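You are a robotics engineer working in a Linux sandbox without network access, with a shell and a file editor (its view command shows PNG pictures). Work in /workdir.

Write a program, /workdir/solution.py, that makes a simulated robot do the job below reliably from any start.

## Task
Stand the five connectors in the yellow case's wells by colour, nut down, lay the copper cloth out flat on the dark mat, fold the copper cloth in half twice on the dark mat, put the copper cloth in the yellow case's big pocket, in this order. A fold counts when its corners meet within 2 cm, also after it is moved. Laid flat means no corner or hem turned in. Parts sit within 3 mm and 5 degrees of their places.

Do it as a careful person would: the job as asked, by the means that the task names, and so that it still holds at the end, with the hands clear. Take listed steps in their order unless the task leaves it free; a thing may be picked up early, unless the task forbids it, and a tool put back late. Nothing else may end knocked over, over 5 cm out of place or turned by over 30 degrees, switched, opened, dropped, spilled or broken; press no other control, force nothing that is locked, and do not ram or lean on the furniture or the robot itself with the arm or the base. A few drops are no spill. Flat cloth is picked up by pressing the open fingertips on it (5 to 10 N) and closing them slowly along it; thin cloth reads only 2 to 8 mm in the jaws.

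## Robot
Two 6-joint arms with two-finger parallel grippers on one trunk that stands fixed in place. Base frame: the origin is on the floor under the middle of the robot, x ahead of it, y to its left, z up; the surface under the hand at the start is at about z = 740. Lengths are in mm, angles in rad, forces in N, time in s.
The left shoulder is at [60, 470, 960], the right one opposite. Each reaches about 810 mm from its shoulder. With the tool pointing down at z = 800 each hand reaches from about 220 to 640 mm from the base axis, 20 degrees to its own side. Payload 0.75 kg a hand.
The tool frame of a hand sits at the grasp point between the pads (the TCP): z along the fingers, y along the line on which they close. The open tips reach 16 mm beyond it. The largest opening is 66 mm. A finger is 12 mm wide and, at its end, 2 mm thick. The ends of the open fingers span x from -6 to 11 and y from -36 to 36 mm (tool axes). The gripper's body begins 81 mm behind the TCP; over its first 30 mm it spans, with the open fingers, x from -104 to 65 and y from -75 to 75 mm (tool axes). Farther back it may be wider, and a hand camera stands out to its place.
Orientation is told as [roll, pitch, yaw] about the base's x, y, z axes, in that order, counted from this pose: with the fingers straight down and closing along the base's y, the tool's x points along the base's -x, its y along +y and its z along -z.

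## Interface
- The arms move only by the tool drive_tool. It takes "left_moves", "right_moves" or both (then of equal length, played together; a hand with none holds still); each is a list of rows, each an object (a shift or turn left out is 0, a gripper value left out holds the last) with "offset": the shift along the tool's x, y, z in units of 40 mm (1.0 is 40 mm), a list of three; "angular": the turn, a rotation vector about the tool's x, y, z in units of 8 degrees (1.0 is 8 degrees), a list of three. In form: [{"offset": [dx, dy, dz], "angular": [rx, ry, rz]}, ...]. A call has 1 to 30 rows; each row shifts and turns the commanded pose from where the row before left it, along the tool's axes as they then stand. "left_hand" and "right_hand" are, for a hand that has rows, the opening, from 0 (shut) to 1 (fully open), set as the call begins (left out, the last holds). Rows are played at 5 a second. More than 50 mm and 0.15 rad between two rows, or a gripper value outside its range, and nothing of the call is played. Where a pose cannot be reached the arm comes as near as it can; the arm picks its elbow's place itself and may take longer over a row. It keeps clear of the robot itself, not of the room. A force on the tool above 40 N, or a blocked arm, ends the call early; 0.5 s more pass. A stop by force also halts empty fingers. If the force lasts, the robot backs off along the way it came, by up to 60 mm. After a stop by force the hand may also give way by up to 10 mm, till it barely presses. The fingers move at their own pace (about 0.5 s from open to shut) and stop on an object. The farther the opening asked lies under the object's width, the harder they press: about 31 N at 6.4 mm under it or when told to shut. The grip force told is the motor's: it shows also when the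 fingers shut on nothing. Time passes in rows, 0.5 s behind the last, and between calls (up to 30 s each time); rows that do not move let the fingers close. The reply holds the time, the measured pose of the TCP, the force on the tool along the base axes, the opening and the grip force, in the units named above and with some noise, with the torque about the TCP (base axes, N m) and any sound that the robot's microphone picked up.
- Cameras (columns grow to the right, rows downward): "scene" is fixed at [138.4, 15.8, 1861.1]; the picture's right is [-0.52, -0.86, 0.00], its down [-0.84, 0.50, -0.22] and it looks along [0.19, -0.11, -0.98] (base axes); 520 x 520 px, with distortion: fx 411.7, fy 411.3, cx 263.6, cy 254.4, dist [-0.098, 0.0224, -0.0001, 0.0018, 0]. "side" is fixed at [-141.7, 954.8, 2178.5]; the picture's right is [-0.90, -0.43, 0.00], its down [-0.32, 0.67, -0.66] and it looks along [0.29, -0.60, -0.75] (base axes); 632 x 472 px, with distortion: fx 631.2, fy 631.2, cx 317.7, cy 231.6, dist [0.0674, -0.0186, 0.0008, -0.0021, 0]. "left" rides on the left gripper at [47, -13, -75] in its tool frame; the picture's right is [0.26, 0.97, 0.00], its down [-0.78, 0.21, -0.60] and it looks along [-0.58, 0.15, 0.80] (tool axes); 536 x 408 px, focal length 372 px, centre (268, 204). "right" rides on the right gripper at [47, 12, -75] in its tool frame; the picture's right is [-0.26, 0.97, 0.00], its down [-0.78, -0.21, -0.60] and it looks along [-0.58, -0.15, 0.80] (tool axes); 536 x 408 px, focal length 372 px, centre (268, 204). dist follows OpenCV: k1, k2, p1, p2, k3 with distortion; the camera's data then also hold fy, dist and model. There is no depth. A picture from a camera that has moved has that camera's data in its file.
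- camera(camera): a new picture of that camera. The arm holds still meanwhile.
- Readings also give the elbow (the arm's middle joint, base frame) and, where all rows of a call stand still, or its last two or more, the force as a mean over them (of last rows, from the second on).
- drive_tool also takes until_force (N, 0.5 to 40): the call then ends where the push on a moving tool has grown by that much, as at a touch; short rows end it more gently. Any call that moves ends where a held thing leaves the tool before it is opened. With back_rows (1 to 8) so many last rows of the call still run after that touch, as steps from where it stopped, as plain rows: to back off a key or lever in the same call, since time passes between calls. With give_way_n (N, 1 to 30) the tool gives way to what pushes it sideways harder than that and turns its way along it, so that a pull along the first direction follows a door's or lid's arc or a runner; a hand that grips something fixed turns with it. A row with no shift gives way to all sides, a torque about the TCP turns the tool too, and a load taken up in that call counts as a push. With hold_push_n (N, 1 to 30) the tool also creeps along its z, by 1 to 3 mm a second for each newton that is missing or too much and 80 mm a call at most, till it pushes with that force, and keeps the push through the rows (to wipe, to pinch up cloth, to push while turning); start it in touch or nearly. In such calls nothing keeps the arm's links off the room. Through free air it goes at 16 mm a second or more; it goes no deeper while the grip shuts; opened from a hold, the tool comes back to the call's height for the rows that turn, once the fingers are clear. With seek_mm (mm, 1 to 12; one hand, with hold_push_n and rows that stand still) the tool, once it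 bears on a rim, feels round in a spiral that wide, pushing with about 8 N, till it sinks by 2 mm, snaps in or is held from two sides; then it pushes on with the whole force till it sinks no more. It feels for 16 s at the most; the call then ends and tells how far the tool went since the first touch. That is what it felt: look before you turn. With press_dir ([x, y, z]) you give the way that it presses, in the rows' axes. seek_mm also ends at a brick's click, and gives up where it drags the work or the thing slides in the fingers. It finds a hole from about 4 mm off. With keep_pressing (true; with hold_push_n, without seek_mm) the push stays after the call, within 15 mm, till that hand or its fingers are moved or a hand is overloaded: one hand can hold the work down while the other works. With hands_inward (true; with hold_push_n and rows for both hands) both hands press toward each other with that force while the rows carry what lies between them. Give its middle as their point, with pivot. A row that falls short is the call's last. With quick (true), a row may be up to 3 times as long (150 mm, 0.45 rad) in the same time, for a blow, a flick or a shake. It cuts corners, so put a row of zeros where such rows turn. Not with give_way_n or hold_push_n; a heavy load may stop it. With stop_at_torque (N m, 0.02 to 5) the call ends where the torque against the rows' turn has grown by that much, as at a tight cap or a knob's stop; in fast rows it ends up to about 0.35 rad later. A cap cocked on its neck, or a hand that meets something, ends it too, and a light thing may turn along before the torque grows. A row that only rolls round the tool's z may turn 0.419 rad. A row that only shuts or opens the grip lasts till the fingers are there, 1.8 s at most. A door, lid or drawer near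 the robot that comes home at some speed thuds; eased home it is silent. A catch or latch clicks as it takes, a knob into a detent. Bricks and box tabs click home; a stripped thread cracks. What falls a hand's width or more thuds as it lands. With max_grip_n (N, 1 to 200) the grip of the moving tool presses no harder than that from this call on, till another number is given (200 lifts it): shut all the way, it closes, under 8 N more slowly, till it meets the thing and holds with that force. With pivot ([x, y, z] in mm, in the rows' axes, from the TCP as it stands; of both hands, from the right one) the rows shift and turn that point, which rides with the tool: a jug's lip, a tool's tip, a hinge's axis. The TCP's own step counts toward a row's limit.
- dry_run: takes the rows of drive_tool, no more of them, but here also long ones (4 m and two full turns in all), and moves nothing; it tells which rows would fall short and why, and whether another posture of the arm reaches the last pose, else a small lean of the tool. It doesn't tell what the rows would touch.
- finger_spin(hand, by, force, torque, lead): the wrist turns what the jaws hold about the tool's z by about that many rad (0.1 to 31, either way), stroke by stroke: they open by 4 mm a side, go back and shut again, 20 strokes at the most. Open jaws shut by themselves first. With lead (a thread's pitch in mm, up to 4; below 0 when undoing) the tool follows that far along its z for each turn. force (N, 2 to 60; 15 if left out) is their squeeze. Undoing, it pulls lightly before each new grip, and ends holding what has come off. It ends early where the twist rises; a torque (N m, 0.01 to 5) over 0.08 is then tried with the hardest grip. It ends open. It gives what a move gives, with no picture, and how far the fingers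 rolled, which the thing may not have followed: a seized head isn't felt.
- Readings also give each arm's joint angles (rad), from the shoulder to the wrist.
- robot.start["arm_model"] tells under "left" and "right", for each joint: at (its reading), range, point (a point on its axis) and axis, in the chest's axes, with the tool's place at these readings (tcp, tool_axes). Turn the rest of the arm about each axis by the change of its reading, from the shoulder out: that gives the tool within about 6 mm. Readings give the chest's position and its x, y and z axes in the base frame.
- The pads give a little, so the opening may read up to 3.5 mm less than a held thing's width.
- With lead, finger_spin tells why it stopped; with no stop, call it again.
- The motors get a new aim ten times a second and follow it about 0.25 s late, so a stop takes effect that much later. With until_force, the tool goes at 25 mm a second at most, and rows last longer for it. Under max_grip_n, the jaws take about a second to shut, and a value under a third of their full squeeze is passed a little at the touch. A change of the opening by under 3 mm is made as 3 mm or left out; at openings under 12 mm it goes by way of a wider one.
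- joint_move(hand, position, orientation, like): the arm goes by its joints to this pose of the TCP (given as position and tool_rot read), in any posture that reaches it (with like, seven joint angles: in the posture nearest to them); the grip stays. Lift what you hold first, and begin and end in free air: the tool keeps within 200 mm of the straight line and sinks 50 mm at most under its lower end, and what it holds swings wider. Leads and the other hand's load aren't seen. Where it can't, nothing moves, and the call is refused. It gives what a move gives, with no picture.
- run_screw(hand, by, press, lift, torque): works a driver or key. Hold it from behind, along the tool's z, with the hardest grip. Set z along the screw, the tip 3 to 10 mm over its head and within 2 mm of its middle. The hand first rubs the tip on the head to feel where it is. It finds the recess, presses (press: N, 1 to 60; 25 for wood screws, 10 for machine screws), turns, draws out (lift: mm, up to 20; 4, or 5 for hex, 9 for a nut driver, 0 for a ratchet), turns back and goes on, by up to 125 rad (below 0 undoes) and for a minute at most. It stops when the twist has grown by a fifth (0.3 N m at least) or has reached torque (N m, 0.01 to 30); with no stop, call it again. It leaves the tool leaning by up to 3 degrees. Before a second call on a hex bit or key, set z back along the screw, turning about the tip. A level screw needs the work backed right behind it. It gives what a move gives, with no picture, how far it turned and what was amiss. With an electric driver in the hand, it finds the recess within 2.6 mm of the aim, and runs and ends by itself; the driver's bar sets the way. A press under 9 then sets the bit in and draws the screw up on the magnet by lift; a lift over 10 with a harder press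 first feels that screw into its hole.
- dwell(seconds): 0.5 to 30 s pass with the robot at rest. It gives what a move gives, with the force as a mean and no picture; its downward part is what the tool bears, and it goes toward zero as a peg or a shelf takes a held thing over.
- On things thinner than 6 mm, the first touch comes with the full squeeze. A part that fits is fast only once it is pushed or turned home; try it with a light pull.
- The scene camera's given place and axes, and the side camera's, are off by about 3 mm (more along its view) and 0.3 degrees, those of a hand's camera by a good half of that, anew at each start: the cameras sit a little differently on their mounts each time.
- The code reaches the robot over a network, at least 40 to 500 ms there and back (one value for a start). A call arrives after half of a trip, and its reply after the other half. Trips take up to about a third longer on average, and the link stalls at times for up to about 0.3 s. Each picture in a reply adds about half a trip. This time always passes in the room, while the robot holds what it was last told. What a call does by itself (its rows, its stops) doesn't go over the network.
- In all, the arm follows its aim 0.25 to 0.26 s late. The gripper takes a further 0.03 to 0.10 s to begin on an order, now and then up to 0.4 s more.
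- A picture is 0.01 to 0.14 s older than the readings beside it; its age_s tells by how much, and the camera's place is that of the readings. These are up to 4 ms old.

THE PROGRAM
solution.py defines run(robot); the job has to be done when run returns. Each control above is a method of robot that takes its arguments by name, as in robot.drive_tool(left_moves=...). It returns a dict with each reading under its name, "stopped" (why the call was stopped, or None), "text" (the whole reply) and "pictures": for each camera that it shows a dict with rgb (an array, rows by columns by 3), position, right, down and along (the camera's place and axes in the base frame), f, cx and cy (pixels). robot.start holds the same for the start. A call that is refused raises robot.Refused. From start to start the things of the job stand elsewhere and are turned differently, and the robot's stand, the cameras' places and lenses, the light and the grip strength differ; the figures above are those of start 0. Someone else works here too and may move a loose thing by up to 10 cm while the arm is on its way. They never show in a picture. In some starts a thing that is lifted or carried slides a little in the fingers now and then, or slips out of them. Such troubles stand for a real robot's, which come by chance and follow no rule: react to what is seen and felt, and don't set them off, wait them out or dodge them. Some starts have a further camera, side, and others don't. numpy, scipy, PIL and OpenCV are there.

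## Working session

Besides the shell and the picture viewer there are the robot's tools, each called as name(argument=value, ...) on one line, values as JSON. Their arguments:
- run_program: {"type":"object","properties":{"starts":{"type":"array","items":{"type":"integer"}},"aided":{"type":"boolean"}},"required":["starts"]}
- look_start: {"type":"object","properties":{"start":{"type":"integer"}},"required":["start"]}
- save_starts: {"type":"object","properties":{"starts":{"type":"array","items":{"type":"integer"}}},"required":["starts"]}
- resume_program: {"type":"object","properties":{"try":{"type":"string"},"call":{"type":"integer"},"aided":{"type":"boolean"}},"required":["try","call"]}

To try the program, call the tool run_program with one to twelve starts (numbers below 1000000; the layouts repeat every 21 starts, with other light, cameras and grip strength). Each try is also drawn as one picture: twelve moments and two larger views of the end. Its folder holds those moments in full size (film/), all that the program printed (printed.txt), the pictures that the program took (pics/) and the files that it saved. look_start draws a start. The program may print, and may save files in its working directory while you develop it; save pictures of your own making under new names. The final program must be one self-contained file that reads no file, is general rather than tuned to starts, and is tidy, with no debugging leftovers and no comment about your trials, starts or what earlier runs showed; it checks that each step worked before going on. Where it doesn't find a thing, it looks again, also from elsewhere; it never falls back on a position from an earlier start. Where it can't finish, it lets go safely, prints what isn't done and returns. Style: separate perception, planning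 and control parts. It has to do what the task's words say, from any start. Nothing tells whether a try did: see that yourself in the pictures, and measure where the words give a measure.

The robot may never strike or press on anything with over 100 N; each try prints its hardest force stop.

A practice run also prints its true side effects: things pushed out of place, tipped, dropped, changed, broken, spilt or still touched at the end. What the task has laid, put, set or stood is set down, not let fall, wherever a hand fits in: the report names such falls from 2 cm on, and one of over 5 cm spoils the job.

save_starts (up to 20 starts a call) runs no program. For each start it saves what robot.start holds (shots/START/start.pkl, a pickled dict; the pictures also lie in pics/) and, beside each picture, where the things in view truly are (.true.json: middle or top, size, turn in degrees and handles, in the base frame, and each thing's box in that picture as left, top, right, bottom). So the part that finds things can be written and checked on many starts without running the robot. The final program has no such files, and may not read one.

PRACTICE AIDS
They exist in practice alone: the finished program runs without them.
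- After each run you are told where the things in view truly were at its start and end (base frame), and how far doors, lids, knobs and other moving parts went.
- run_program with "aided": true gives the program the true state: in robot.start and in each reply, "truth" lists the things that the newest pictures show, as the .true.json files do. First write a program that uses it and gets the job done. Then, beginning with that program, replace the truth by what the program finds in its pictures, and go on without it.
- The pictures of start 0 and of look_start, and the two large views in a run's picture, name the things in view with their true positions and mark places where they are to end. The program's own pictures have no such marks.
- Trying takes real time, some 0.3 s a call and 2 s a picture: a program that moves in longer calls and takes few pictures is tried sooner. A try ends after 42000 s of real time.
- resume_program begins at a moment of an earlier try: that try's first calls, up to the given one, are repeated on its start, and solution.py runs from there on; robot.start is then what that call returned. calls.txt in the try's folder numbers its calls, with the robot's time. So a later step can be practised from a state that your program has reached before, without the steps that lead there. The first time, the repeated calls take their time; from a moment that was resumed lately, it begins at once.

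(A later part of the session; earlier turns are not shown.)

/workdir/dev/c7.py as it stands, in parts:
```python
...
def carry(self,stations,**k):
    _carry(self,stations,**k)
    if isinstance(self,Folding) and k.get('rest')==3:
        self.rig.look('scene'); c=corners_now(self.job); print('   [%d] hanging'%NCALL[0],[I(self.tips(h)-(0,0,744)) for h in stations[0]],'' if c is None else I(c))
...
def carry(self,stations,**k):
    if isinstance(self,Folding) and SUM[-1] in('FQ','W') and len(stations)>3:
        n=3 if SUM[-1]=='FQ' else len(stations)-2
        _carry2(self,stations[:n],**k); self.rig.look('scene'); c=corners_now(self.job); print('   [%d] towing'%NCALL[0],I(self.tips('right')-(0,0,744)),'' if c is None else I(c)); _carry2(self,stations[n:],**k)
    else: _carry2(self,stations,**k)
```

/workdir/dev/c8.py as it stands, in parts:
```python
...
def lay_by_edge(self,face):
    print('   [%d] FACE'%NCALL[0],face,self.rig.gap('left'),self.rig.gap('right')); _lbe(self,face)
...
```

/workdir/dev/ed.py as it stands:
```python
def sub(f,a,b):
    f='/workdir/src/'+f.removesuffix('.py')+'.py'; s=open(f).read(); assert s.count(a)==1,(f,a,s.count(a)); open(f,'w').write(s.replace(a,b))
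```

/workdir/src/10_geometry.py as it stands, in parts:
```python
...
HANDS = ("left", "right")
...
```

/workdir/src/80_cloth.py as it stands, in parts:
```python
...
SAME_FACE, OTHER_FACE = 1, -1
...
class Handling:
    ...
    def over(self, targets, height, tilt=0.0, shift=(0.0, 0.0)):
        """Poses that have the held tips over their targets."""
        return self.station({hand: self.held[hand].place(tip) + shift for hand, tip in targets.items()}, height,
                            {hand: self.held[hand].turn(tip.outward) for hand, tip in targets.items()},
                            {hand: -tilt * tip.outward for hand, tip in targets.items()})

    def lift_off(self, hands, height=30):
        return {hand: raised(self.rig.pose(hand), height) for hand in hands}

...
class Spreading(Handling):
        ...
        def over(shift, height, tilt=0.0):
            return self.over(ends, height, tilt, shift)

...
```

```bash
cd /workdir; cat src/70_seating.py; cat src/30_connectors.py
```

```text
# ======================================================================================
# Control: the connectors
# ======================================================================================

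class Seating:
    """Stands the connectors in their wells with the right hand."""

    HAND = "right"
    HOVER_Z = 872.0
    MOST_STEPS = 36
    # Places to look from: offset in the case's frame, yaw (degrees).
    LOOKOUTS = [((-215, 50), 0), ((-200, -130), 0), ((-110, -190), -20), ((-170, -30), -60),
                ((-170, -30), 60), ((-230, 110), 50), ((-210, -220), -40), ((-20, -170), 20),
                ((-90, 20), 0), ((-150, 170), 20), ((-160, 260), 70), ((-20, 190), 30),
                ((20, -40), 0), ((-130, -290), -60), ((-190, 170), 120), ((-190, -140), -120)]
    # Places for setting a connector down, the best first: x, and y from the mat's middle.
    SPARE_PLACES = np.array([(395, -85), (380, 40), (515, -105), (370, -20)])
    # The lean with which a lying connector is taken; turned upright, it leaves the hand leaning the other way.
    RIGHTING_LEAN, ROOM = 47 * DEG, 120.0
    # How far the hand hovers toward its camera's side, so that all of a lying connector is in the picture.
    INTO_VIEW = 25.0

    def __init__(self, job):
        self.job, self.rig, self.arm = job, job.rig, job.rig.arms[self.HAND]
        self.loose = {}
        self.seated = set()
        self.held = None

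    def well(self, connector):
        return placed(self.job.case, WELLS[connector.name])

    def posts(self, but):
        """What stands in the way, as rows of [x, y, top, radius]."""
        walls = Outline.box(CASE_HALF, CASE_RIM_Z, 70, 0, 0).at(self.job.case).points
        pocket_edge = np.linspace(SQUARE[0], SQUARE[3], 50) * POCKET_HALF + POCKET_MIDDLE
        step = at_height(placed(self.job.case, pocket_edge), RING_Z)
        posts = [[*point, 1.0] for point in np.vstack([walls, step])]
        for name, other in CONNECTORS.items():
            if other is not but and name in self.seated:
                posts += other.posts(frame(np.eye(3), at_height(self.well(other), WELL_FLOOR_Z)))
            elif other is not but and name in self.loose:
                posts += other.posts(self.loose[name][0])
        return np.array(posts)

    def glide(self, *poses, **options):
        if self.rig.glide({self.HAND: poses}, **options) not in (None, OUT_OF_REACH):
            raise Setback("the hand was stopped on its way")

    def go_over(self, goal, **options):
        """Takes the empty hand to a pose above everything on the table, rising first."""
        now = self.rig.pose(self.HAND)
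        above = raised(goal, max(0, self.HOVER_Z - 10 - goal[2]))
        self.glide(raised(now, max(0, min(above[2], 900) - now[2])), above, goal, rest=1, **options)

    def look(self):
        """A picture from the hand. If it shows the wells, it also tells where the case has slid to."""
        view = self.rig.look(self.HAND)
        case = case_near(view, self.job.case)
        if case is not None:
            self.job.case = case
        return view, case is not None

    def note(self, view):
        """Takes from a picture where the connectors are that are not yet known to be seated."""
        for name in sorted(set(CONNECTORS) - self.seated):
            connector = CONNECTORS[name]
            if connector.in_well(view, self.well(connector)) is not None:
                self.seated.add(name)
                self.loose.pop(name, None)
                continue
            found = connector.find(view, self.job.mat, self.job.case)
            if found and found[1] > self.loose.get(name, (None, 0))[1]:
                self.loose[name] = found

    def look_round(self, sure):
        """Looks from one place after another till that share of each connector's edges has shown."""
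        self.loose = {}
        for offset, yaw in self.LOOKOUTS:
            lookout = self.arm.reaching(placed(self.job.case, offset), 970, yaw * DEG)
            self.go_over(lookout, pace=45, gaps={self.HAND: FULL_GAP})
            self.note(self.look()[0])
            if sum(share > sure for _, share in self.loose.values()) + len(self.seated) == len(CONNECTORS):
                break

    def spot(self, connector):
        """Looks again at a loose connector. Gives its frame."""
        view, last_seen = self.rig.look(self.HAND), self.loose.pop(connector.name)[0]
        if not connector.upright(last_seen) and connector.in_well(view, self.well(connector)) is not None:
            self.seated.add(connector.name)
            raise Setback(f"the {connector.name} connector is in its well already")
        fits = connector.near(view, last_seen, 30), connector.find(view, self.job.mat, self.job.case)
        found = max(filter(None, fits), key=lambda fit: fit[1], default=None)
        if found:
            self.loose[connector.name] = found
        if not found or connector.upright(found[0]) != connector.upright(last_seen):
            raise Setback(f"the {connector.name} connector is not as it was")
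        return found[0]

    def look_down_on(self, connector):
        """Looks at a lying connector from where all of it shows. Gives its frame."""
        xy = connector.middle(self.loose[connector.name][0])[:2]
        yaw = self.arm.bearing(xy)
        self.go_over(self.arm.reaching(xy - 55 * way(yaw), 875, yaw), pace=40, gaps={self.HAND: FULL_GAP})
        return self.spot(connector)

    def glimpse(self, connector):
        """The frame of a loose connector from over its grip. A lying one may show too little there to tell."""
        last_seen = self.loose[connector.name]
        if connector.upright(last_seen[0]):
            return self.spot(connector)
        self.loose[connector.name] = connector.near(self.rig.look(self.HAND), last_seen[0], 9) or last_seen
        return self.loose[connector.name][0]

    def pick_up(self, connector, gap, plan):
        """Grips a loose connector in the pose that plan gives for its frame."""
        rig, hand = self.rig, self.HAND
        where = self.loose[connector.name][0]
        for _ in range(4):
            grip = plan(where)
            if grip is None:
                raise Setback(f"the {connector.name} connector is out of reach")
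            hover = backed(grip, self.HOVER_Z - grip[2])
            if not connector.upright(where):
                hover[:3] += self.INTO_VIEW * frame_of(grip)[:3, 0]
            self.go_over(hover, pace=40, gaps={hand: FULL_GAP})
            before, where = where, self.glimpse(connector)
            if norm(connector.middle(where) - connector.middle(before)) < 6:
                break
        grip[:2] += (connector.middle(where) - connector.middle(before))[:2]
        clear = max(post[2] for post in connector.posts(where)) + TIP + 12 - grip[2]
        self.glide(backed(grip, clear + 10), pace=12, gaps={hand: gap}, heed=0.5)
        rig.descend({hand: grip}, [clear], backed)
        before, where = where, self.glimpse(connector)
        if norm(connector.middle(where) - connector.middle(before)) > 7:
            raise Setback(f"the {connector.name} connector has been moved")
        grip[:2] += (connector.middle(where) - connector.middle(before))[:2]
        rig.descend({hand: grip}, np.linspace(clear, 0, 5)[1:], backed)
        rig.still([hand], 4, gaps={hand: 0}, max_grip_n=200)
        if connector.upright(where):
            where = frame(turn(grip[3] * UP), where[:3, 3])
        self.held = np.linalg.inv(rig.tool(hand)) @ where
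        self.held[1, 3] -= connector.middle(self.held)[1]
        del self.loose[connector.name]
        self.check_hold(connector)

    def check_hold(self, connector):
        if self.rig.gap(self.HAND) < connector.radius:
            self.held = None
            raise Setback(f"the {connector.name} connector is not in the fingers")

    def lowest(self, connector, p):
        """The height of the held connector's lowest point when the hand has that pose."""
        where = frame_of(p) @ self.held
        return min(moved(where, [0 * UP, connector.length * UP])[:, 2]) - connector.radius * norm(where[:2, 2])

    def carry(self, connector, goal):
        """Carries the connector, as low as it safely can, to over the goal."""
        rig, hand = self.rig, self.HAND
        now = rig.pose(hand)
        via, height = low_path(now[:2], goal[:2], self.posts(connector))
        if not connector.upright(rig.tool(hand) @ self.held):
            height = self.posts(connector)[:, 2].max() + 25
        start, end = (raised(p, height - self.lowest(connector, p)) for p in (now, goal))
        self.glide(raised(start, 6), pace=12)
        if rig.pose(hand)[2] < start[2] - 5:
            rig.settle({hand: raised(start, 6)})
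        between = (start + end) / 2
        self.glide(np.r_[via, between[2:]], end, pace=20, rest=1)
        self.check_hold(connector)

    def let_go(self, gap):
        """Opens and draws the fingers back."""
        self.rig.still([self.HAND], 3, gaps={self.HAND: gap})
        self.held = None
        now = self.rig.pose(self.HAND)
        self.glide(backed(now, 55), raised(backed(now, 55), max(0, self.HOVER_Z - backed(now, 55)[2])), pace=25, rest=1)

    def spare_pose(self, connector, upright):
        """The pose that has the held connector on a free spot of the mat; if lying, so that it can be stood up."""
        posts = self.posts(connector)
        spots = at_height(self.SPARE_PLACES + (0, self.job.mat[1]), MAT_Z)
        for spot in sorted(spots, key=lambda spot: -min(norm(posts[:, :2] - spot[:2]).min(), self.ROOM)):
            where = frame(np.eye(3), spot) if upright else connector.lying(spot, 0.0)
            goal = resting_pose(self.arm, connector, self.held, where, posts)
            if goal is not None:
                return goal
        raise Setback("there is no place to set the connector down")

    def set_down(self, connector, upright):
        goal = self.spare_pose(connector, upright)
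        self.carry(connector, goal)
        self.glide(raised(goal, 28), pace=12)
        self.rig.descend({self.HAND: goal}, [18, 9, 3, -2])
        self.loose[connector.name] = (self.rig.tool(self.HAND) @ self.held, 0.5)
        self.let_go(2 * connector.radius + 24)

    def stand_up(self, connector):
        """Stands a lying connector up, after laying it where the leaning hand has room."""
        gap, posts = 2 * connector.radius + 14, self.posts(connector)

        def leaning(where):
            return lying_grip(self.arm, connector, where, gap, posts, [self.RIGHTING_LEAN])

        def steep(where):
            return lying_grip(self.arm, connector, where, gap, posts, np.arange(-0.4, 0.41, 0.1))

        where = self.look_down_on(connector)
        if norm(posts[:, :2] - connector.middle(where)[:2]).min() < self.ROOM or leaning(where) is None:
            self.pick_up(connector, gap, steep)
            self.set_down(connector, False)
            self.look_down_on(connector)
        self.pick_up(connector, gap + 6, leaning)
        self.set_down(connector, True)

    def over_well(self, connector, yaw):
        """The hand's pose, at that yaw, that has the nut upright at the mouth of the well."""
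        poses = holding_poses(self.arm, self.held, frame(np.eye(3), at_height(self.well(connector), RING_Z)))
        return min(poses, key=lambda p: abs(p[3] - yaw))

    def aim(self, connector):
        """Looks at the held connector and at the wells."""
        self.check_hold(connector)
        view, wells_show = self.look()
        held = connector.held(view, self.held)
        self.held = self.held if held is None else held
        if held is None or (view.tool @ held)[2, 2] < np.cos(14 * DEG):
            raise Setback(f"the {connector.name} connector has turned in the fingers")
        if not wells_show:
            raise Setback("the wells are not where they were")

    def depth(self):
        return RING_Z - (self.rig.tool(self.HAND) @ self.held)[2, 3]

    def line_up(self, connector, yaw):
        """Brings the nut to just above the well's mouth. Gives the pose at the mouth."""
        rig, hand = self.rig, self.HAND
        for tries_left in (2, 1, 0):
            heights = [height for height in (50, 36, 26, 18) if height < 3 - self.depth()]
            rig.descend({hand: self.over_well(connector, yaw)}, heights[-3:])
            self.aim(connector)
            mouth = self.over_well(connector, yaw)
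            rig.descend({hand: mouth}, [12, 7, 3])
            if norm(rig.pose(hand)[:2] - mouth[:2]) < 1.5 or not tries_left:
                break
            self.glide(raised(mouth, 30), pace=15, heed=0.0)
        return mouth

    def press_home(self):
        """Pushes lightly till the nut sinks no more; at the rim it feels for the hole. Gives whether it is home."""
        depth, sought = self.depth(), False
        for _ in range(8):
            self.rig.still([self.HAND], 5, hold_push_n=5)
            before, depth = depth, self.depth()
            if depth - before < 1:
                if depth > 8 or sought:
                    break
                sought = True
                self.rig.still([self.HAND], 3, hold_push_n=6, seek_mm=4)
        return depth > 18

    def put_in(self, connector):
        """Carries the connector to its well, lowers it to the floor and lets go."""
        rig, hand, gap = self.rig, self.HAND, 2 * connector.radius + 14
        now, posts = rig.pose(hand), self.posts(connector)
        seats = holding_poses(self.arm, self.held, frame(np.eye(3), at_height(self.well(connector), WELL_FLOOR_Z)))
        bearing = self.arm.bearing(self.well(connector))
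        seats = [p for p in seats if abs(p[3] - bearing) < 1.8]
        seat = roomiest(self.arm, seats, gap, posts, lambda p: 2 * abs(p[3] - now[3]))
        if seat is None:
            raise Setback("the wells are out of reach")
        self.carry(connector, seat)
        for _ in range(3):
            mouth = self.line_up(connector, seat[3])
            rig.descend({hand: mouth}, [-3])
            if self.press_home():
                self.check_hold(connector)
                return self.let_go(gap)
            self.glide(raised(mouth, 42), pace=12)
        raise Setback(f"the {connector.name} connector does not go into its well")

    def seat(self, connector):
        gap, posts = 2 * connector.radius + 18, self.posts(connector)
        self.pick_up(connector, gap, lambda where: standing_grip(self.arm, connector, where[:3, 3], gap, posts))
        self.put_in(connector)
        self.rig.still([self.HAND], 1, gaps={self.HAND: FULL_GAP})
        view = self.look()[0]
        if connector.in_well(view, self.well(connector)) is None:
            raise Setback(f"the {connector.name} connector is not to be seen in its well")
        self.seated.add(connector.name)

    def recover(self, connector, thorough):
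        """Sets down what the hand still holds; if thorough, or if the connector is lost, looks where everything is."""
        try:
            if self.held is not None:
                self.check_hold(connector)
                self.set_down(connector, self.held[2, 2] < -0.65)
        except Setback:
            pass
        self.let_go(min(FULL_GAP, self.rig.gap(self.HAND) + 12))
        self.job.find_landmarks()
        if thorough or connector.name not in self.loose:
            self.look_round(0.7)

    def urgency(self, name):
        """Connectors that lie over the wells come first, then those that stand where others are set down."""
        where = self.loose[name][0]
        floor = support_z(CONNECTORS[name].middle(where), self.job.mat, self.job.case)
        if Connector.upright(where):
            return 1.2 * (floor == MAT_Z and where[1, 3] > self.job.mat[1] - 130)
        return 1.4 * (floor == RING_Z)

    def run(self):
        """Gives the names of the connectors that could not be seated."""
        failures, searches = dict.fromkeys(CONNECTORS, 0), 0
        for _ in range(self.MOST_STEPS):
            missing = [name for name in CONNECTORS if name not in self.seated and failures[name] < 6]
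            waiting = [name for name in missing if name in self.loose]
            if not missing or (not waiting and searches == 3):
                break
            waiting.sort(key=lambda name: failures[name] - self.urgency(name))
            connector = CONNECTORS[(waiting or missing)[0]]
            try:
                if waiting:
                    step = self.seat if connector.upright(self.loose[connector.name][0]) else self.stand_up
                    self.job.report(f"{step.__name__} {connector.name}")
                    step(connector)
                else:
                    searches += 1
                    self.look_round(0.65)
            except Setback as trouble:
                self.job.report(trouble)
                failures[connector.name] += 1
                self.recover(connector, failures[connector.name] % 2 == 0)
        return sorted(set(CONNECTORS) - self.seated)


# ======================================================================================
# Perception: the connectors
# ======================================================================================

ANY = none_of()
NUT = [(0, 10), (18, 10)]


class Connector:
    """A connector's shape, in a frame with its origin under the nut and z along it.

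    body and cap are stacks of circles (height, radius): the coloured part and the metal end.
    """

    # How far a fit may turn and shift it, in its own axes. Lying, its x points up.
    STANDING = np.array([1e-4, 1e-4, 1e-4, 10, 10, 1e-2])
    SEATED = np.array([0.01, 0.01, 1e-4, 0.7, 0.7, 10])
    HELD = np.array([1e-4, 1e-4, 1e-4, 0.1, 1.0, 1.0])
    SLIPPED = np.array([0.008, 0.015, 1e-4, 1.0, 1.0, 3])
    LYING = np.array([0.3, 0.06, 1e-4, 1.0, 10, 10])

    def __init__(self, name, body, cap, grip_height, side_height):
        self.name, self.label = name, COLOUR[name]
        self.body, self.cap = np.array(body, float), cap
        self.grip_height, self.side_height = grip_height, side_height
        self.length = max(height for height, _ in body + cap)
        self.radius = self.body[:, 1].max()

    @staticmethod
    def upright(where):
        return where[2, 2] > 0.9

    def middle(self, where):
        return moved(where, self.side_height * UP)

    def lying(self, spot, angle):
        """Its frame when it lies with its middle over that spot of the floor."""
        axis = at_height(way(angle), 0.0)
        return frame(np.c_[UP, np.cross(axis, UP), axis], spot + self.radius * UP - self.side_height * axis)

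    def posts(self, where):
        """The room it takes, as rows of [x, y, top, radius]."""
        if self.upright(where):
            return [[*moved(where, self.length * UP), self.radius]]
        heights = np.linspace(8, self.length - 8, 4)
        return [[*moved(where, height * UP) + self.radius * UP, self.radius] for height in heights]

    @staticmethod
    def silhouette(view, where, circles, count):
        """Points round a stack as the camera sees it, their ways outward and along, and its hull."""
        ring = way(np.arange(40) * np.pi / 20).T
        points = np.vstack([at_height(ring * radius, height) for height, radius in circles])
        pixels = view.project(moved(where, points)).astype(np.float32)
        hull = cv2.convexHull(pixels, returnPoints=False)[:, 0]
        closed = np.r_[hull, hull[0]]
        steps = np.diff(pixels[closed], axis=0)
        run = np.r_[0, np.cumsum(norm(steps))]
        stations = (np.arange(count) + 0.5) / count * run[-1]
        rim = np.stack([np.interp(stations, run, points[closed, k]) for k in range(3)], 1)
        normals = -left_of(unit(steps[np.searchsorted(run, stations) - 1]))
        to_own = view.frame[:3, :2].T @ where[:3, :3]
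        return rim, normals @ to_own, left_of(normals) @ to_own, pixels[hull]

    def outline(self, view, where):
        """The edges that show in this view, in the connector's own frame."""
        other = none_of(self.label)
        if self.label != WHITE:
            body, nut = (any_of(self.label), other), (other, other)
        elif self.upright(where):
            body = nut = (any_of(WHITE, SLATE), ANY)
        else:
            body = nut = (ANY, other)
        stacks = [(self.body, 60, *body)]
        stacks += [(self.cap, 40, other, ANY)] if self.cap else []
        stacks += [] if self.upright(where) else [(NUT, 40, *nut)]
        stacks.sort(key=lambda stack: norm(moved(where, np.mean(stack[0], 0)[0] * UP) - view.eye))
        parts, nearer = [], []
        for circles, count, inside, outside in stacks:
            *edges, hull = self.silhouette(view, where, circles, count)
            pixels = view.project(moved(where, edges[0]))
            free = [all(cv2.pointPolygonTest(other, tuple(p), True) < -2 for other in nearer) for p in pixels]
            parts.append(Outline(*edges, inside, outside)[np.array(free)])
            nearer.append(hull)
        return sum(parts[1:], parts[0])

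    def fit(self, view, where, spread, reaches=(5, 3)):
        """Fits the connector's frame to the picture. Gives it and the share of edges that agree."""
        pivot = frame(np.eye(3), self.side_height * UP)
        outline = self.outline(view, where)

        def place(x):
            return where @ pivot @ twist(x) @ np.linalg.inv(pivot)

        fit = fit_outline(view, lambda x: (outline.moved(place(x)), view.frame), np.zeros(6),
                          spread, reaches)
        if not fit or not self.filled(view, place(fit[0])):
            return where, 0.0
        where = place(fit[0])
        return where, self.outline(view, where).moved(where).agreeing(view).mean()

    def filled(self, view, where):
        """Whether the inside of its body's picture shows its colour."""
        rim = self.silhouette(view, where, self.body, 24)[0]
        inner = rim.mean(0) + np.linspace(0.2, 0.85, 5)[:, None, None] * (rim - rim.mean(0))
        pixels = view.project(moved(where, inner))
        own = view.shows(pixels, any_of(self.label)).mean()
        if self.label == WHITE:
            own = (view.shows(pixels, any_of(WHITE, SLATE)) & (view.pick(view.light, pixels, 0) > 1.3)).mean()
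        glare = COPPER if self.label in (ORANGE, RED) else WHITE
        fitting = view.shows(pixels, any_of(self.label, glare, WHITE, SLATE, DARK)).mean()
        return own > (0.02 if self.cap else 0.3) and fitting > 0.7

    def held(self, view, expected):
        """Its frame in the tool's: the expected one, unless it is seen to have slipped. None if it doesn't show."""
        before = view.tool @ expected
        kept, kept_share = self.fit(view, before, self.HELD)
        slides = np.mgrid[-9:9.1:1.5, -3:3.1:1.5, -6:24.1:1.5].reshape(3, -1).T @ view.tool[:3, :3].T
        pads = view.tool @ frame(np.eye(3), 8 * UP)
        best, best_share = before, 0.0
        for tilt in np.arange(-64, 65, 4) * DEG if kept_share < 0.6 else []:
            where = pads @ twist(np.r_[0, tilt, 0, 0, 0, 0]) @ np.linalg.inv(pads) @ before
            shares = self.outline(view, where).moved(where).shares(view, slides, 0.9)
            shares = shares - 0.004 * norm(slides) - 0.15 * abs(tilt)
            if shares.max() > best_share:
                best, best_share = frame(np.eye(3), slides[shares.argmax()]) @ where, shares.max()
        where, share = self.fit(view, best, self.SLIPPED)
        if kept_share < 0.3 and max(share, best_share) < 0.55:
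            return None
        if share < max(0.55, kept_share + 0.2):
            where = kept if kept_share > 0.5 else before
        return np.linalg.inv(view.tool) @ where

    def patches(self, view, case):
        """Pixels in the middle of patches of this colour and about this width, those off the case first."""
        closing = np.ones((7, 7) if self.label == WHITE else (3, 3))
        mask = cv2.morphologyEx((view.labels == self.label).astype(np.uint8), cv2.MORPH_CLOSE, closing)
        depth = cv2.distanceTransform(np.pad(mask, 1), cv2.DIST_L2, 5)[1:-1, 1:-1]
        rows, columns = np.nonzero((depth == ndimage.maximum_filter(depth, 15)) & (depth > 1.3))
        pixels = np.c_[columns, rows]
        places = view.on_plane(pixels, CASE_RIM_Z)
        widths = depth[rows, columns] * ((places - view.eye) @ view.frame[:3, 2]) / view.focal[0]
        least = 0.55 if self.label == WHITE else 0.12
        fitting = (widths > least * self.radius) & (widths < 1.8 * self.radius) & BENCH.holds(places)
        on_case, kept = (np.abs(unplaced(case, places)) < CASE_HALF).all(1), []
        for k in sorted(np.flatnonzero(fitting), key=lambda k: (on_case[k] and self.label == ORANGE, -widths[k])):
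            if all(norm(places[k] - places[other]) > 15 for other in kept):
                kept.append(k)
        return pixels[kept[:8]]

    def guesses(self, view, pixel, mat, case):
        """Frames in which it could stand or lie behind that pixel, each with its search's reach."""
        height = self.body[:, 0].mean() if self.label == GREEN else self.side_height
        for level in (TABLE_Z, RING_Z):
            for above in (height, self.radius):
                xy = view.on_plane(pixel, level + above)[:2]
                floor = support_z(xy, mat, case)
                if abs(floor - level) > 10 or (np.abs(unplaced(case, xy) - (-70, 70)) > (260, 420)).any():
                    continue
                if above == height:
                    yield frame(np.eye(3), at_height(xy, floor)), 21
                    continue
                for angle in np.arange(0, 360, 12) * DEG:
                    yield self.lying(at_height(xy, floor), angle), 6 if self.cap else 12

    def best_fit(self, view, starts):
        """The best fit from these frames on, with the share of its edges that show; None if it is poor."""
        fits = [self.fit(view, where, self.STANDING if self.upright(where) else self.LYING) for where in starts]
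        return max((fit for fit in fits if fit[1] > 0.55), key=lambda fit: fit[1], default=None)

    def near(self, view, last_seen, reach):
        """Its fit within reach of where it was last seen, or None."""
        shift, _ = self.outline(view, last_seen).moved(last_seen).best_shift(view, reach, 1.5)
        return self.best_fit(view, [last_seen, frame(np.eye(3), shift) @ last_seen])

    def find(self, view, mat, case):
        """Its fit, wherever it stands or lies outside its well, or None."""
        starts = []
        for pixel in self.patches(view, case):
            tried = {True: [], False: []}
            for where, reach in self.guesses(view, pixel, mat, case):
                shift, share = self.outline(view, where).moved(where).best_shift(view, reach, 1.5)
                tried[self.upright(where)].append((share, frame(np.eye(3), shift) @ where))
            for guesses in tried.values():
                starts += [where for share, where in sorted(guesses, key=lambda guess: -guess[0])[:3] if share > 0.35]
        well = at_height(placed(case, WELLS[self.name]), RING_Z)
        loose = [where for where in starts if not self.upright(where) or norm(where[:3, 3] - well) > 30]
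        return self.best_fit(view, loose)

    def in_well(self, view, well):
        """Its frame if it stands on the floor of the well at that place, else None."""
        where, share = self.fit(view, frame(np.eye(3), at_height(well, WELL_FLOOR_Z)), self.SEATED, (6, 4, 3))
        return where if share > 0.38 and abs(where[2, 3] - WELL_FLOOR_Z) < 4 else None


SLEEVE, PLUG_END = [(27.2, 10), (46, 10), (47, 9)], [(47, 8), (56.5, 8)]
CONNECTORS = {c.name: c for c in (
    Connector("white", [(30, 16), (56.6, 16)], [], 50, 44),
    Connector("blue", SLEEVE, PLUG_END, 48, 37),
    Connector("orange", SLEEVE, PLUG_END, 48, 37),
    Connector("red", SLEEVE, PLUG_END, 48, 37),
    Connector("green", [(18.7, 8.5), (40, 8.4), (76, 6), (79, 5.2), (80, 4)], [], 48, 35))}
```

```bash
cd /workdir; sed -n 303,362p src/80_cloth.py; echo ------; sed -n 340,360p old/src_071/80_cloth.py; cat dev/ed.py dev/build.py dev/lint.py
```

```text
    def open_out(self, shape):
        """From a heap by way of a roll and a triangle, which show the corners one after the other."""
        tip, x = best_tip(self.arms["left"], shape), self.roll_line()
        for tries_left in (2, 1, 0):
            if not self.held:
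                self.take({"left": tip})
            self.draw_out(shape.middle, x)
            shape = self.shape()
            tip = shape.farthest((0.0, -1.0))
            if hangs_over(shape, self.job.mat):
                x += 45
                continue
            if norm(tip.xy - self.tips("left")[:2]) > self.FULL_ROLL or not tries_left:
                break
            self.put_down("left")
        self.take({"right": tip})
        corner = self.lay_triangle()
        neighbours = [tip for tip in self.shape().tips()
                      if -55 < norm(tip.xy - corner.xy) - CLOTH_SIDE < 35 and tip.xy[0] > corner.xy[0] + 120]
        if not neighbours:
            raise Setback("no second corner shows")
        self.take({"left": neighbours[0]})
        self.lay_by_edge(OTHER_FACE)

    def draw_out(self, start, x):
        """Hangs the cloth from the left hand and draws it out to the left: a corner ends up as its tail."""
        hold, leftward = self.held["left"], way(np.pi / 2)
        yaw_as_it_lay, hold.face = hold.yaw + hold.turn(leftward), OTHER_FACE
        if abs(yaw_as_it_lay) < abs(hold.yaw + hold.turn(leftward)):
            hold.face = SAME_FACE

        def station(xy, height, share=1.0):
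            return self.station({"left": xy}, height, {"left": share * hold.turn(leftward)})

        self.carry([self.lift_off(["left"]), station(start, 250, 0.4), station((x + 20, 180), 475, 0.8),
                    station((x, -75), 470)], pace=30, rest=4)
        self.carry([station((x, y), height) for y, height in ((-55, 390), (95, 250), (300, 60), (385, 30))], pace=24)

    def lay_triangle(self):
        """Lifts the roll by both ends and lays it so that its loose corners point away from the robot.

        The right hand keeps its corner. Gives where that lies.
        """
        half = norm(self.tips("left") - self.tips("right")) / 2 - 2
        middle = np.array([305, self.job.mat[1] / 2 + 80])
        ends = {hand: Tip(middle, (0, SIDE[hand])).inside(-half - self.held[hand].depth) for hand in HANDS}

        def over(shift, height, tilt=0.0):
            return self.over(ends, height, tilt, shift)

        self.carry([self.lift_off(HANDS), over((45, 60), 170), over((120, 20), 290), over((250, 0), 290)],
                   pace=24, rest=4)
        self.carry([over((235, 0), 215), over((45, 0), 50, 0.2), over((0, 0), 26, 0.3)], pace=20)
        self.release(self.over({"left": ends["left"]}, self.LAY_HEIGHT, self.LAY_TILT))
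        return ends["right"]

    def lay_again(self, shape):
        corners = shape.corners()
        self.lay_by(best_edge(self.arms, zip(corners, corners[1:] + corners[:1]), shape), shape)
------
                    station((x, -75), 470)], pace=30, rest=4)
        self.carry([station((x, y), height) for y, height in ((-55, 390), (95, 250), (300, 60), (385, 30))], pace=24)

    def lay_triangle(self):
        """Lifts the roll by both ends and lays it so that its loose corners point to the robot.

        The right hand keeps its corner. Gives where that lies.
        """
        half = norm(self.tips("left") - self.tips("right")) / 2 - 2
        middle = np.array([545, self.job.mat[1] / 2 + 50])
        ends = {hand: Tip(middle, (0, SIDE[hand])).inside(-half - self.held[hand].depth) for hand in HANDS}

        def over(shift, height, tilt=0.0):
            return self.over(ends, height, tilt, shift)

        self.carry([self.lift_off(HANDS), over((-205, 80), 170), over((-250, 0), 290)], pace=24, rest=4)
        self.carry([over((-235, 0), 215), over((-45, 0), 50, 0.3), over((0, 0), 26, 0.5)], pace=20)
        self.release(self.over({"left": ends["left"]}, self.LAY_HEIGHT, self.LAY_TILT))
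        return ends["right"]

    def lay_again(self, shape):
def sub(f,a,b):
    f='/workdir/src/'+f.removesuffix('.py')+'.py'; s=open(f).read(); assert s.count(a)==1,(f,a,s.count(a)); open(f,'w').write(s.replace(a,b))
import sys,glob,pickle,base64,zlib
# build.py a.py,b.py [run call]...
src=''.join(open(f).read() for f in sorted(glob.glob('/workdir/src/*.py')))
if len(sys.argv)>1:
    st={}
    for run,c in zip(sys.argv[2::2],sys.argv[3::2]):
        st[run,int(c)]=base64.b64encode(zlib.compress(pickle.load(open(f'/workdir/runs/{run}/log.pkl','rb'))['check'][int(c)])).decode()
    src+=open('/workdir/dev/harness.py').read()+f'\nSTATES={st!r}\n'+''.join(open(f).read() for f in sys.argv[1].split(','))
compile(src,'solution.py','exec')
open('/workdir/solution.py','w').write(src)
import ast,sys,builtins,glob,re
src=''.join(open(f).read() for f in sorted(glob.glob('/workdir/src/*.py')))
import symtable
top=symtable.symtable(src,'s','exec')
glob_names={s.get_name() for s in top.get_symbols() if s.is_assigned() or s.is_imported() or s.is_namespace()}
def walk(t):
    for s in t.get_symbols():
        if s.is_global() and s.is_referenced() and s.get_name() not in glob_names and not hasattr(builtins,s.get_name()): print('undefined',s.get_name(),'in',t.get_name())
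        if t.get_type()=='function' and s.is_local() and s.is_assigned() and not s.is_referenced() and s.get_name()!='_' and not s.is_free() and not any(s.get_name() in [x.get_name() for x in c.get_symbols()] for c in t.get_children()): print('unused local',s.get_name(),t.get_name())
    for c in t.get_children(): walk(c)
walk(top)
tree=ast.parse(src)
names=[n.name for n in ast.walk(tree) if isinstance(n,(ast.FunctionDef,ast.ClassDef))]+[t.id for n in ast.walk(tree) if isinstance(n,ast.Assign) for tt in n.targets for t in ast.walk(tt) if isinstance(t,ast.Name) and t.id.isupper()]
for n in sorted(set(names)):
    if len(re.findall(r'\b'+n+r'\b',src))<2 and not n.startswith('__') and n!='run': print('unused',n)
attrs={n.attr for n in ast.walk(tree) if isinstance(n,ast.Attribute) and isinstance(n.value,(ast.Name,ast.Attribute)) and (getattr(n.value,'id',None) or getattr(n.value,'attr',None)) in('self','rig','job','arm','view','shape','connector','spreading','folding','tip')}
defined=set(names)|{n.attr for n in ast.walk(tree) if isinstance(n,ast.Attribute) and isinstance(n.ctx,ast.Store)}
print('attrs?',attrs-defined)
print('long lines',sum(len(l)>120 for l in src.split('\n')),'of',src.count('\n'))
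```

```bash
cd /workdir/dev; cat > p77.py <<'EOF'
from ed import sub
f='80_cloth'
sub(f,"tip.xy[0] > corner.xy[0] + 120]","tip.xy[0] < corner.xy[0] - 120]")
sub(f,"""        self.lay_by_edge(OTHER_FACE)

    def draw_out""","""        self.lay_by_edge(SAME_FACE)

    def draw_out""")
sub(f,"loose corners point away from the robot.","loose corners point to the robot.")
sub(f,"np.array([305, self.job.mat[1] / 2 + 80])","np.array([545, self.job.mat[1] / 2 + 50])")
sub(f,"""        self.carry([self.lift_off(HANDS), over((45, 60), 170), over((120, 20), 290), over((250, 0), 290)],
                   pace=24, rest=4)
        self.carry([over((235, 0), 215), over((45, 0), 50, 0.2), over((0, 0), 26, 0.3)], pace=20)
""","""        self.carry([self.lift_off(HANDS), over((-205, 80), 170), over((-250, 0), 290)], pace=24, rest=4)
        self.carry([over((-235, 0), 215), over((-45, 0), 50, 0.3), over((0, 0), 26, 0.5)], pace=20)
""")
EOF
PYTHONPATH=. python3 p77.py; python3 lint.py; cat e70.py; cat c7.py c8.py e60.py; cat harness.py | head -120
```

```text
unused local a set_tone
unused local b set_tone
unused local along box
unused local pixels best_camera_turn
unused local normals best_camera_turn
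unused local ring silhouette
unused local well find
unused local stations __init__
unused local box corners
unused local middles side_middles
unused local cloth __init__
unused local lean standing_grip
unused local pivot holding_poses
unused local chest __init__
unused local height descend
unused local bearing put_in
unused local inward locate
unused local shift let_go
unused local turns let_go
unused local height let_go
unused local corner open_out
unused local half lay_triangle
unused local middle lay_triangle
unused local middle lay_by_edge
unused local shift over
unused local half halve
attrs? set()
long lines 0 of 2698

def conn_truth(job):
    return ' '.join('%s%s%s'%(t['name'][0],I(t['centre']),t.get('foot_top_z')) for t in job.rig.readings.get('truth') or [] if 'connector' in t['name'] or t['name']=='yellow case')
_note=Seating.note
def note(self,view):
    _note(self,view); print('   [%d] note'%NCALL[0],{k:(I(w[:3,3]),'up' if w[2,2]>.9 else int(heading(-w[:2,2])/DEG),round(float(s),2)) for k,(w,s) in self.loose.items()},'| true',conn_truth(self.job))
Seating.note=note
def _rec(self,c,*a): print('   [%d] recover held'%NCALL[0],self.held is not None,'gap',self.rig.gap('right'),'at',I(self.rig.pose('right')[:3]))
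_wrap(Seating,'recover',before=_rec)
def experiment(job):
    LIMIT[0]=620
    try:
        job.survey(); print('mat',job.mat,'case',job.case)
        SUM.append('END%s'%Seating(job).run())
    except TimeUp: SUM.append('TIME')
    finally: builtins.print(*SUM,'t%d'%job.rig.readings['clock'])

def I(a): return str(np.rint(a).astype(int).tolist()).replace(' ','')
def F1(a): return str(np.round(np.asarray(a,float),1).tolist()).replace(' ','')
def _fmt(a):
    if isinstance(a,Tip): return 'Tip(%s,%d,f%.0f)'%(I(a.xy),heading(a.outward)/DEG,a.flaw)
    if isinstance(a,Connector): return a.name
    if isinstance(a,dict): return '{'+' '.join(k[0]+':'+_fmt(v) for k,v in a.items())+'}'
    if isinstance(a,(Shape,list)) or callable(a): return ''
    if isinstance(a,np.ndarray): return I(a)
    return '%.2f'%a if isinstance(a,float) else str(a)
SUM=[]; LIMIT=[1e9]
class TimeUp(Exception): pass
def _wrap(cls,name,after=None,short=None,before=None):
    f=getattr(cls,name)
    def g(self,*a,**k):
        if short:
            if self.rig.readings['clock']>LIMIT[0]: raise TimeUp
            print('[%d] %s t=%d'%(NCALL[0],name.upper(),self.rig.readings['clock']),*[_fmt(x) for x in a]); SUM.append(short+(a[0].name[0] if a and isinstance(a[0],Connector) else ''))
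        if before: before(self,*a,**k)
        try: r=f(self,*a,**k)
        except Setback as e:
            if short and not hasattr(e,'told'): print('   [%d] SETBACK'%NCALL[0],e); SUM.append('!'); e.told=1
            raise
        if after: after(self,r,*a,**k)
        return r
    g.__name__=name
    setattr(cls,name,g)
def corners_now(job):
    t=cloth_truth(job)
    return np.array(t['own_corners'],float) if t else None
def meet(c,strip):
    D=norm(c[:,None]-c[None]); return np.sort(D,1)[:,1].max() if strip else D.max()
def _shape(self,shape):
    t=cloth_truth(self.job); F=shape.frame()
    c=np.array(t['own_corners']) if t else np.zeros((4,3))
    print('[%d] SHAPE %.3f/%s'%(NCALL[0],shape.share,t and t['lies_open']),'true',I(c))
    last=[s for s in ['x']+SUM if s[0] in 'DSLBFWGx'][-1].replace('Dt','Ft')
    if shape.share>.68 or last[0] in 'FW': print('      frame',I(F),I(side_lengths(F)),[_fmt(d) for d in shape.dents(8)])
    SUM.append('%d'%(100*t['lies_open']) if t else '?')
    if last[0] in 'FW' and t:
        m=meet(c,t['lies_open']>.4); print('      MEET %.0f'%m,'beyond %.0f'%beyond_pocket(shape,self.job.case) if last=='W' else ''); SUM.append('(%.0f)'%m)
def _touch(self,r,poses,gap,push):
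    print('   [%d] touch %d'%(NCALL[0],gap),*['%s miss%s at%s yaw %.0f lean %.0f'%(h[0],I((self.rig.pose(h)-p)[:3]),I(self.tips(h)[:2]),p[3]/DEG,norm(p[4:])/DEG) for h,p in poses.items()])
def _shut(self,r,hands,push,*a,**k):
    c=''
    if isinstance(self,Spreading):
        self.rig.look(list(hands)[0]); c=corners_now(self.job)
    print('   [%d] gaps'%NCALL[0],[self.rig.gap(h) for h in hands],'at',[I(self.tips(h)-(0,0,744))+I(self.rig.pose(h)[4:]/DEG) for h in hands],'' if c is None or len(c)==0 else I(c))
def _take(self,r,*a,**k): print('   took',_fmt(r))
def _loc(self,r,spots,poses): print('   located',*['%s%s rise %.0f'%(h[0],I(r[h].xy-spots[h].xy),r[h].rise) for h in r])
def _hems(self,r,hems,*a,**k): c=corners_now(self.job); print('   [%d] hems'%NCALL[0],*[h[0]+I(r[h].xy-hems[h].xy) for h in r],'' if c is None else I(c))
def _prerel(self,poses,*a,**k):
    if isinstance(self,Folding):
        self.rig.look('left' if 'left' in poses else 'scene'); c=corners_now(self.job); print('   [%d] low'%NCALL[0],[I(self.tips(h)-(0,0,744)) for h in poses],'' if c is None else I(c))
_slide=Rig.slide
def slide(self,hand,start,finish,push):
    a=self.pose(hand)-start; _slide(self,hand,start,finish,push); print('   [%d] slid'%NCALL[0],hand[0],I(finish[:2]),'miss',I(a[:3]),I((self.pose(hand)-finish)[:3]))
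Rig.slide=slide
_wrap(Handling,'locate',_loc); _wrap(Folding,'find_hems',_hems); pass
_wrap(Handling,'shape',_shape); _wrap(Handling,'touch_down',_touch); _wrap(Handling,'shut',_shut); _wrap(Handling,'take',_take)
for n,s in (('open_out','O'),('lay_again','A'),('lay_by_near_edge','An'),('turn_over','At'),('draw_out','D'),('lay_triangle','S'),('lay_by_edge','L'),('smooth','B'),('fetch','G')): _wrap(Spreading,n,short=s)
for n,s in (('halve','F1'),('quarter','F2'),('square_up','FQ'),('stow','W')): _wrap(Folding,n,short=s)

def true_conn(job,c):
    for t in job.rig.readings.get('truth') or []:
        if t['name'].startswith(c.name): return t
def _round(self,r,*a): print('   [%d] loose'%NCALL[0],{k:(I(w[:3,3]),'up' if w[2,2]>.9 else int(heading(-w[:2,2])/DEG),round(float(s),2)) for k,(w,s) in self.loose.items()},'seated',sorted(self.seated))
def _picked(self,r,c,gap,plan): p=self.rig.pose('right'); print('   [%d] picked'%NCALL[0],I(p[:3]),I(p[3:]/DEG),'gap',self.rig.gap('right'),'held',F1(self.held[:3,3]))
def _aim(self,r,c): print('   [%d] aim held'%NCALL[0],F1(self.held[:3,3]),I(self.held[:2,2]/DEG),'case',F1(self.job.case[:2]),'depth %.0f'%self.depth())
def _line(self,r,c,yaw): print('   [%d] mouth'%NCALL[0],F1((self.rig.pose('right')-r)[:3]),'yaw',int(yaw/DEG))
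def _press(self,r): print('   [%d] pressed depth %.1f'%(NCALL[0],self.depth())); SUM.extend(['p']*(not r))
def _carried(self,r,c,goal): print('   [%d] carried, low %.0f'%(NCALL[0],self.lowest(c,self.rig.pose('right'))))
def _seat(self,r,c): t=true_conn(self.job,c); print('   truth',t and (t['centre'],t.get('foot_top_z')),'well',I(self.well(c)))
_wrap(Seating,'look_round',_round); _wrap(Seating,'pick_up',_picked); _wrap(Seating,'aim',_aim); _wrap(Seating,'line_up',_line); _wrap(Seating,'press_home',_press); _wrap(Seating,'carry',_carried)
_wrap(Seating,'seat',_seat,short='s'); _wrap(Seating,'stand_up',short='u'); _wrap(Seating,'set_down',short='d')
_lies=lies_at
def lies_at(view,hem,z):
    r=_lies(view,hem,z); c=corners_now(JOB[0]); print('   [%d] lifted'%NCALL[0],I(moved(view.tool,TIP*UP)-(0,0,744)),'TOP ONLY' if r else 'lower held','' if c is None else I(c)); SUM.extend(['t']*int(r)); return r
_carry=Handling.carry
def carry(self,stations,**k):
    _carry(self,stations,**k)
    if isinstance(self,Folding) and k.get('rest')==3:
        self.rig.look('scene'); c=corners_now(self.job); print('   [%d] hanging'%NCALL[0],[I(self.tips(h)-(0,0,744)) for h in stations[0]],'' if c is None else I(c))
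Handling.carry=carry

_carry2=Handling.carry
def carry(self,stations,**k):
    if isinstance(self,Folding) and SUM[-1] in('FQ','W') and len(stations)>3:
        n=3 if SUM[-1]=='FQ' else len(stations)-2
        _carry2(self,stations[:n],**k); self.rig.look('scene'); c=corners_now(self.job); print('   [%d] towing'%NCALL[0],I(self.tips('right')-(0,0,744)),'' if c is None else I(c)); _carry2(self,stations[n:],**k)
    else: _carry2(self,stations,**k)
ORDER=[[0,1,2,3]]
def _order(self,shape):
    c=corners_now(self.job)
    if c is None: return
    m=c.mean(0); ORDER[0]=[int(np.argmax((c[:,:2]-m[:2])@d)) for d in ((-1,-1),(1,-1),(1,1),(-1,1))]; print('   order',ORDER[0]); SUM.append('KL' if ORDER[0][3]%2 else 'KR')
_wrap(Folding,'halve',before=_order)
def REL(job):
    c=corners_now(job)
    if c is None: return ''
    c=c[ORDER[0]]; return ' '.join(I(c[k]-c[0]) for k in (1,2,3))+' bottom '+I(c[0])+' 3d %.0f'%meet(c,0)
def _stack(self,r,shape):
    print('   [%d] STACK %.1f'%(NCALL[0],r),'offset',I(self.stack.offset),'top',I(self.stack.top),REL(self.job)); SUM.append('e%.0f'%r)
def _above(self,tips,z=MAT_Z):
    for h,v in self.look_along({h:Tip(t.xy,-t.outward) for h,t in tips.items()},-35).items(): print('   [%d] ABOVE'%NCALL[0],h,F1(tips[h].xy),F1(tips[h].outward*100))
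def _prestack(self,shape):
    if support_z(shape.middle,self.job.mat,self.job.case)==MAT_Z: _above(self,{'left':frame_tips(shape.frame())[3]})
_wrap(Folding,'look_at_stack',_stack)
_wrap(Folding,'draw_top',short='Dt')
_bl=bluntness
def bluntness(view,corner,z):
    r=_bl(view,corner,z); c=corners_now(JOB[0]); t=''
    if c is not None:
        k=norm(c[:,:2]-corner.xy).argmin(); d=np.sort(norm(c-c[k]))[1:3]; t='short %.0f z %.0f sides %s'%((corner.xy-c[k,:2])@corner.outward,c[k,2]-743,I(d))
    print('   [%d] BLUNT %.1f'%(NCALL[0],r),I(corner.xy),t); return r
def _fold(self,r,fold,run,tilt): print('   [%d] FOLDGRIP'%NCALL[0],'run %d tilt %.2f'%(run,tilt),'held' if r else 'MISSED',I(fold.xy),REL(self.job)); SUM.append('g%.0f'%self.rig.gap('right') if r else 'm')
_wrap(Folding,'take_fold',_fold)

_strip=Folding.look_at_strip
def look_at_strip(self,shape):
    r=_strip(self,shape); c=corners_now(self.job); SUM.append('e%.0f'%r)
    if c is None: return r
    c=c[ORDER[0]]; print('   [%d] STRIP %.1f'%(NCALL[0],r),'L',I(c[3]-c[2]),'R',I(c[0]-c[1]))
    return meet(c,1)-5 if BY_TRUTH[0] else r
BY_TRUTH=[False]
Folding.look_at_strip=look_at_strip

_lbe=Spreading.lay_by_edge
def lay_by_edge(self,face):
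    print('   [%d] FACE'%NCALL[0],face,self.rig.gap('left'),self.rig.gap('right')); _lbe(self,face)
Spreading.lay_by_edge=lay_by_edge
def experiment(job):
    LIMIT[0]=235
    try:
        job.survey(); print('mat',job.mat,'case',job.case)
        while True: SUM.append('END%d'%len(Packing(job).run()))
    except TimeUp: SUM.append('TIME')
    finally: builtins.print(*SUM,'t%d'%job.rig.readings['clock'])


# ---- development harness
import pickle, base64, zlib, traceback
np.set_printoptions(suppress=True, precision=2, linewidth=200)
import builtins, io
OUT = []
def print(*a):
    f = io.StringIO(); builtins.print(*a, file=f); OUT.append(f.getvalue())
VIEWS = []; NCALL = [0]; CHECK = {}
_call, _look = Rig.call, Rig.look
def call(self, control, **a):
    r = _call(self, control, **a); NCALL[0] += 1
    if r.get("stopped"): print("  [%d] stopped:" % NCALL[0], r["stopped"])
    odd = [l for l in r.get("text", "").split("\n") if l != "taken" and not any(l.startswith(k) for k in ("clock", "left_", "right_", "chest", "left joints allow", "right joints allow"))]
    if odd: print("  [%d] text:" % NCALL[0], odd)
    snapshot(); return r
def look(self, camera):
    v = _look(self, camera)
    VIEWS.append(dict(call=NCALL[0], camera=camera, frame=v.frame, tool=v.tool, joints=v.joints, tone=v.tone, gap=getattr(v, 'gap', None), truth=self.readings.get("truth"),
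                      poses={h: self.pose(h) for h in HANDS}, gaps={h: self.gap(h) for h in HANDS}))
    return v
Rig.call, Rig.look = call, look
JOB = [None]; FROM = [None]
def snapshot():
    j = JOB[0]
    if j is None: return
    r = j.rig
    CHECK[NCALL[0]] = pickle.dumps(dict(job={k: v for k, v in j.__dict__.items() if isinstance(v, (np.ndarray, int, float, str, bool, tuple, type(None)))},
        rig={k: v for k, v in r.__dict__.items() if k not in ("robot", "arms", "aims")}, errors={h: r.arms[h].errors for h in HANDS}))
def cloth_truth(j):
    for t in j.rig.readings.get("truth") or []:
        if t["name"] == "copper cloth": return t
def tell(j, tag=""):
    t = cloth_truth(j)
    print("[%d] %s" % (NCALL[0], tag), "t=%.0f" % j.rig.readings["clock"], "gaps", j.rig.gap("left"), j.rig.gap("right"),
          t and (np.array(t["own_corners"]).astype(int).tolist(), t["lies_open"], t["top_z"]))
class _Start:
    def __init__(s, r): s.start = r
def run(robot):
    if STATES:
        sts = [(k, pickle.loads(zlib.decompress(base64.b64decode(v)))) for k, v in STATES.items()]
        key, st = min(sts, key=lambda s: abs(s[1]["rig"]["readings"]["clock"] - robot.start["clock"]) + 50 * np.abs(np.subtract(s[1]["rig"]["readings"]["left_joint angles"], robot.start["left_joint angles"])).sum())
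        STATE_CALL = key[1]; FROM[0] = key; print("resumed", key, st["rig"]["readings"]["clock"], robot.start["clock"])
        job = Job(_Start(st["rig"]["readings"])); job.rig.robot = robot; job.rig.fixed_cameras = ['scene']
        job.__dict__.update(st["job"]); job.rig.__dict__.update(st["rig"]); NCALL[0] = STATE_CALL
        for h in HANDS: job.rig.arms[h].errors = st["errors"][h]
    else:
        job = Job(robot)
    JOB[0] = job
    try:
        experiment(job)
    except Exception:
        builtins.print('EXCEPTION')
        print("".join(l for l in traceback.format_exc().splitlines(True) if "^^" not in l and "~~" not in l)[-600:])
    finally:
        pickle.dump(dict(views=VIEWS, check=CHECK), open("log.pkl", "wb"))
        open("log.txt", "w").write("".join(OUT))
```

```bash
cd /workdir/dev; python3 build.py c7.py,c8.py,e70.py; df -h /workdir | tail -1; du -sh /workdir/runs
```

```text
/dev/vda        252G  3.8G   78G   5% /
2.1G	/workdir/runs
```

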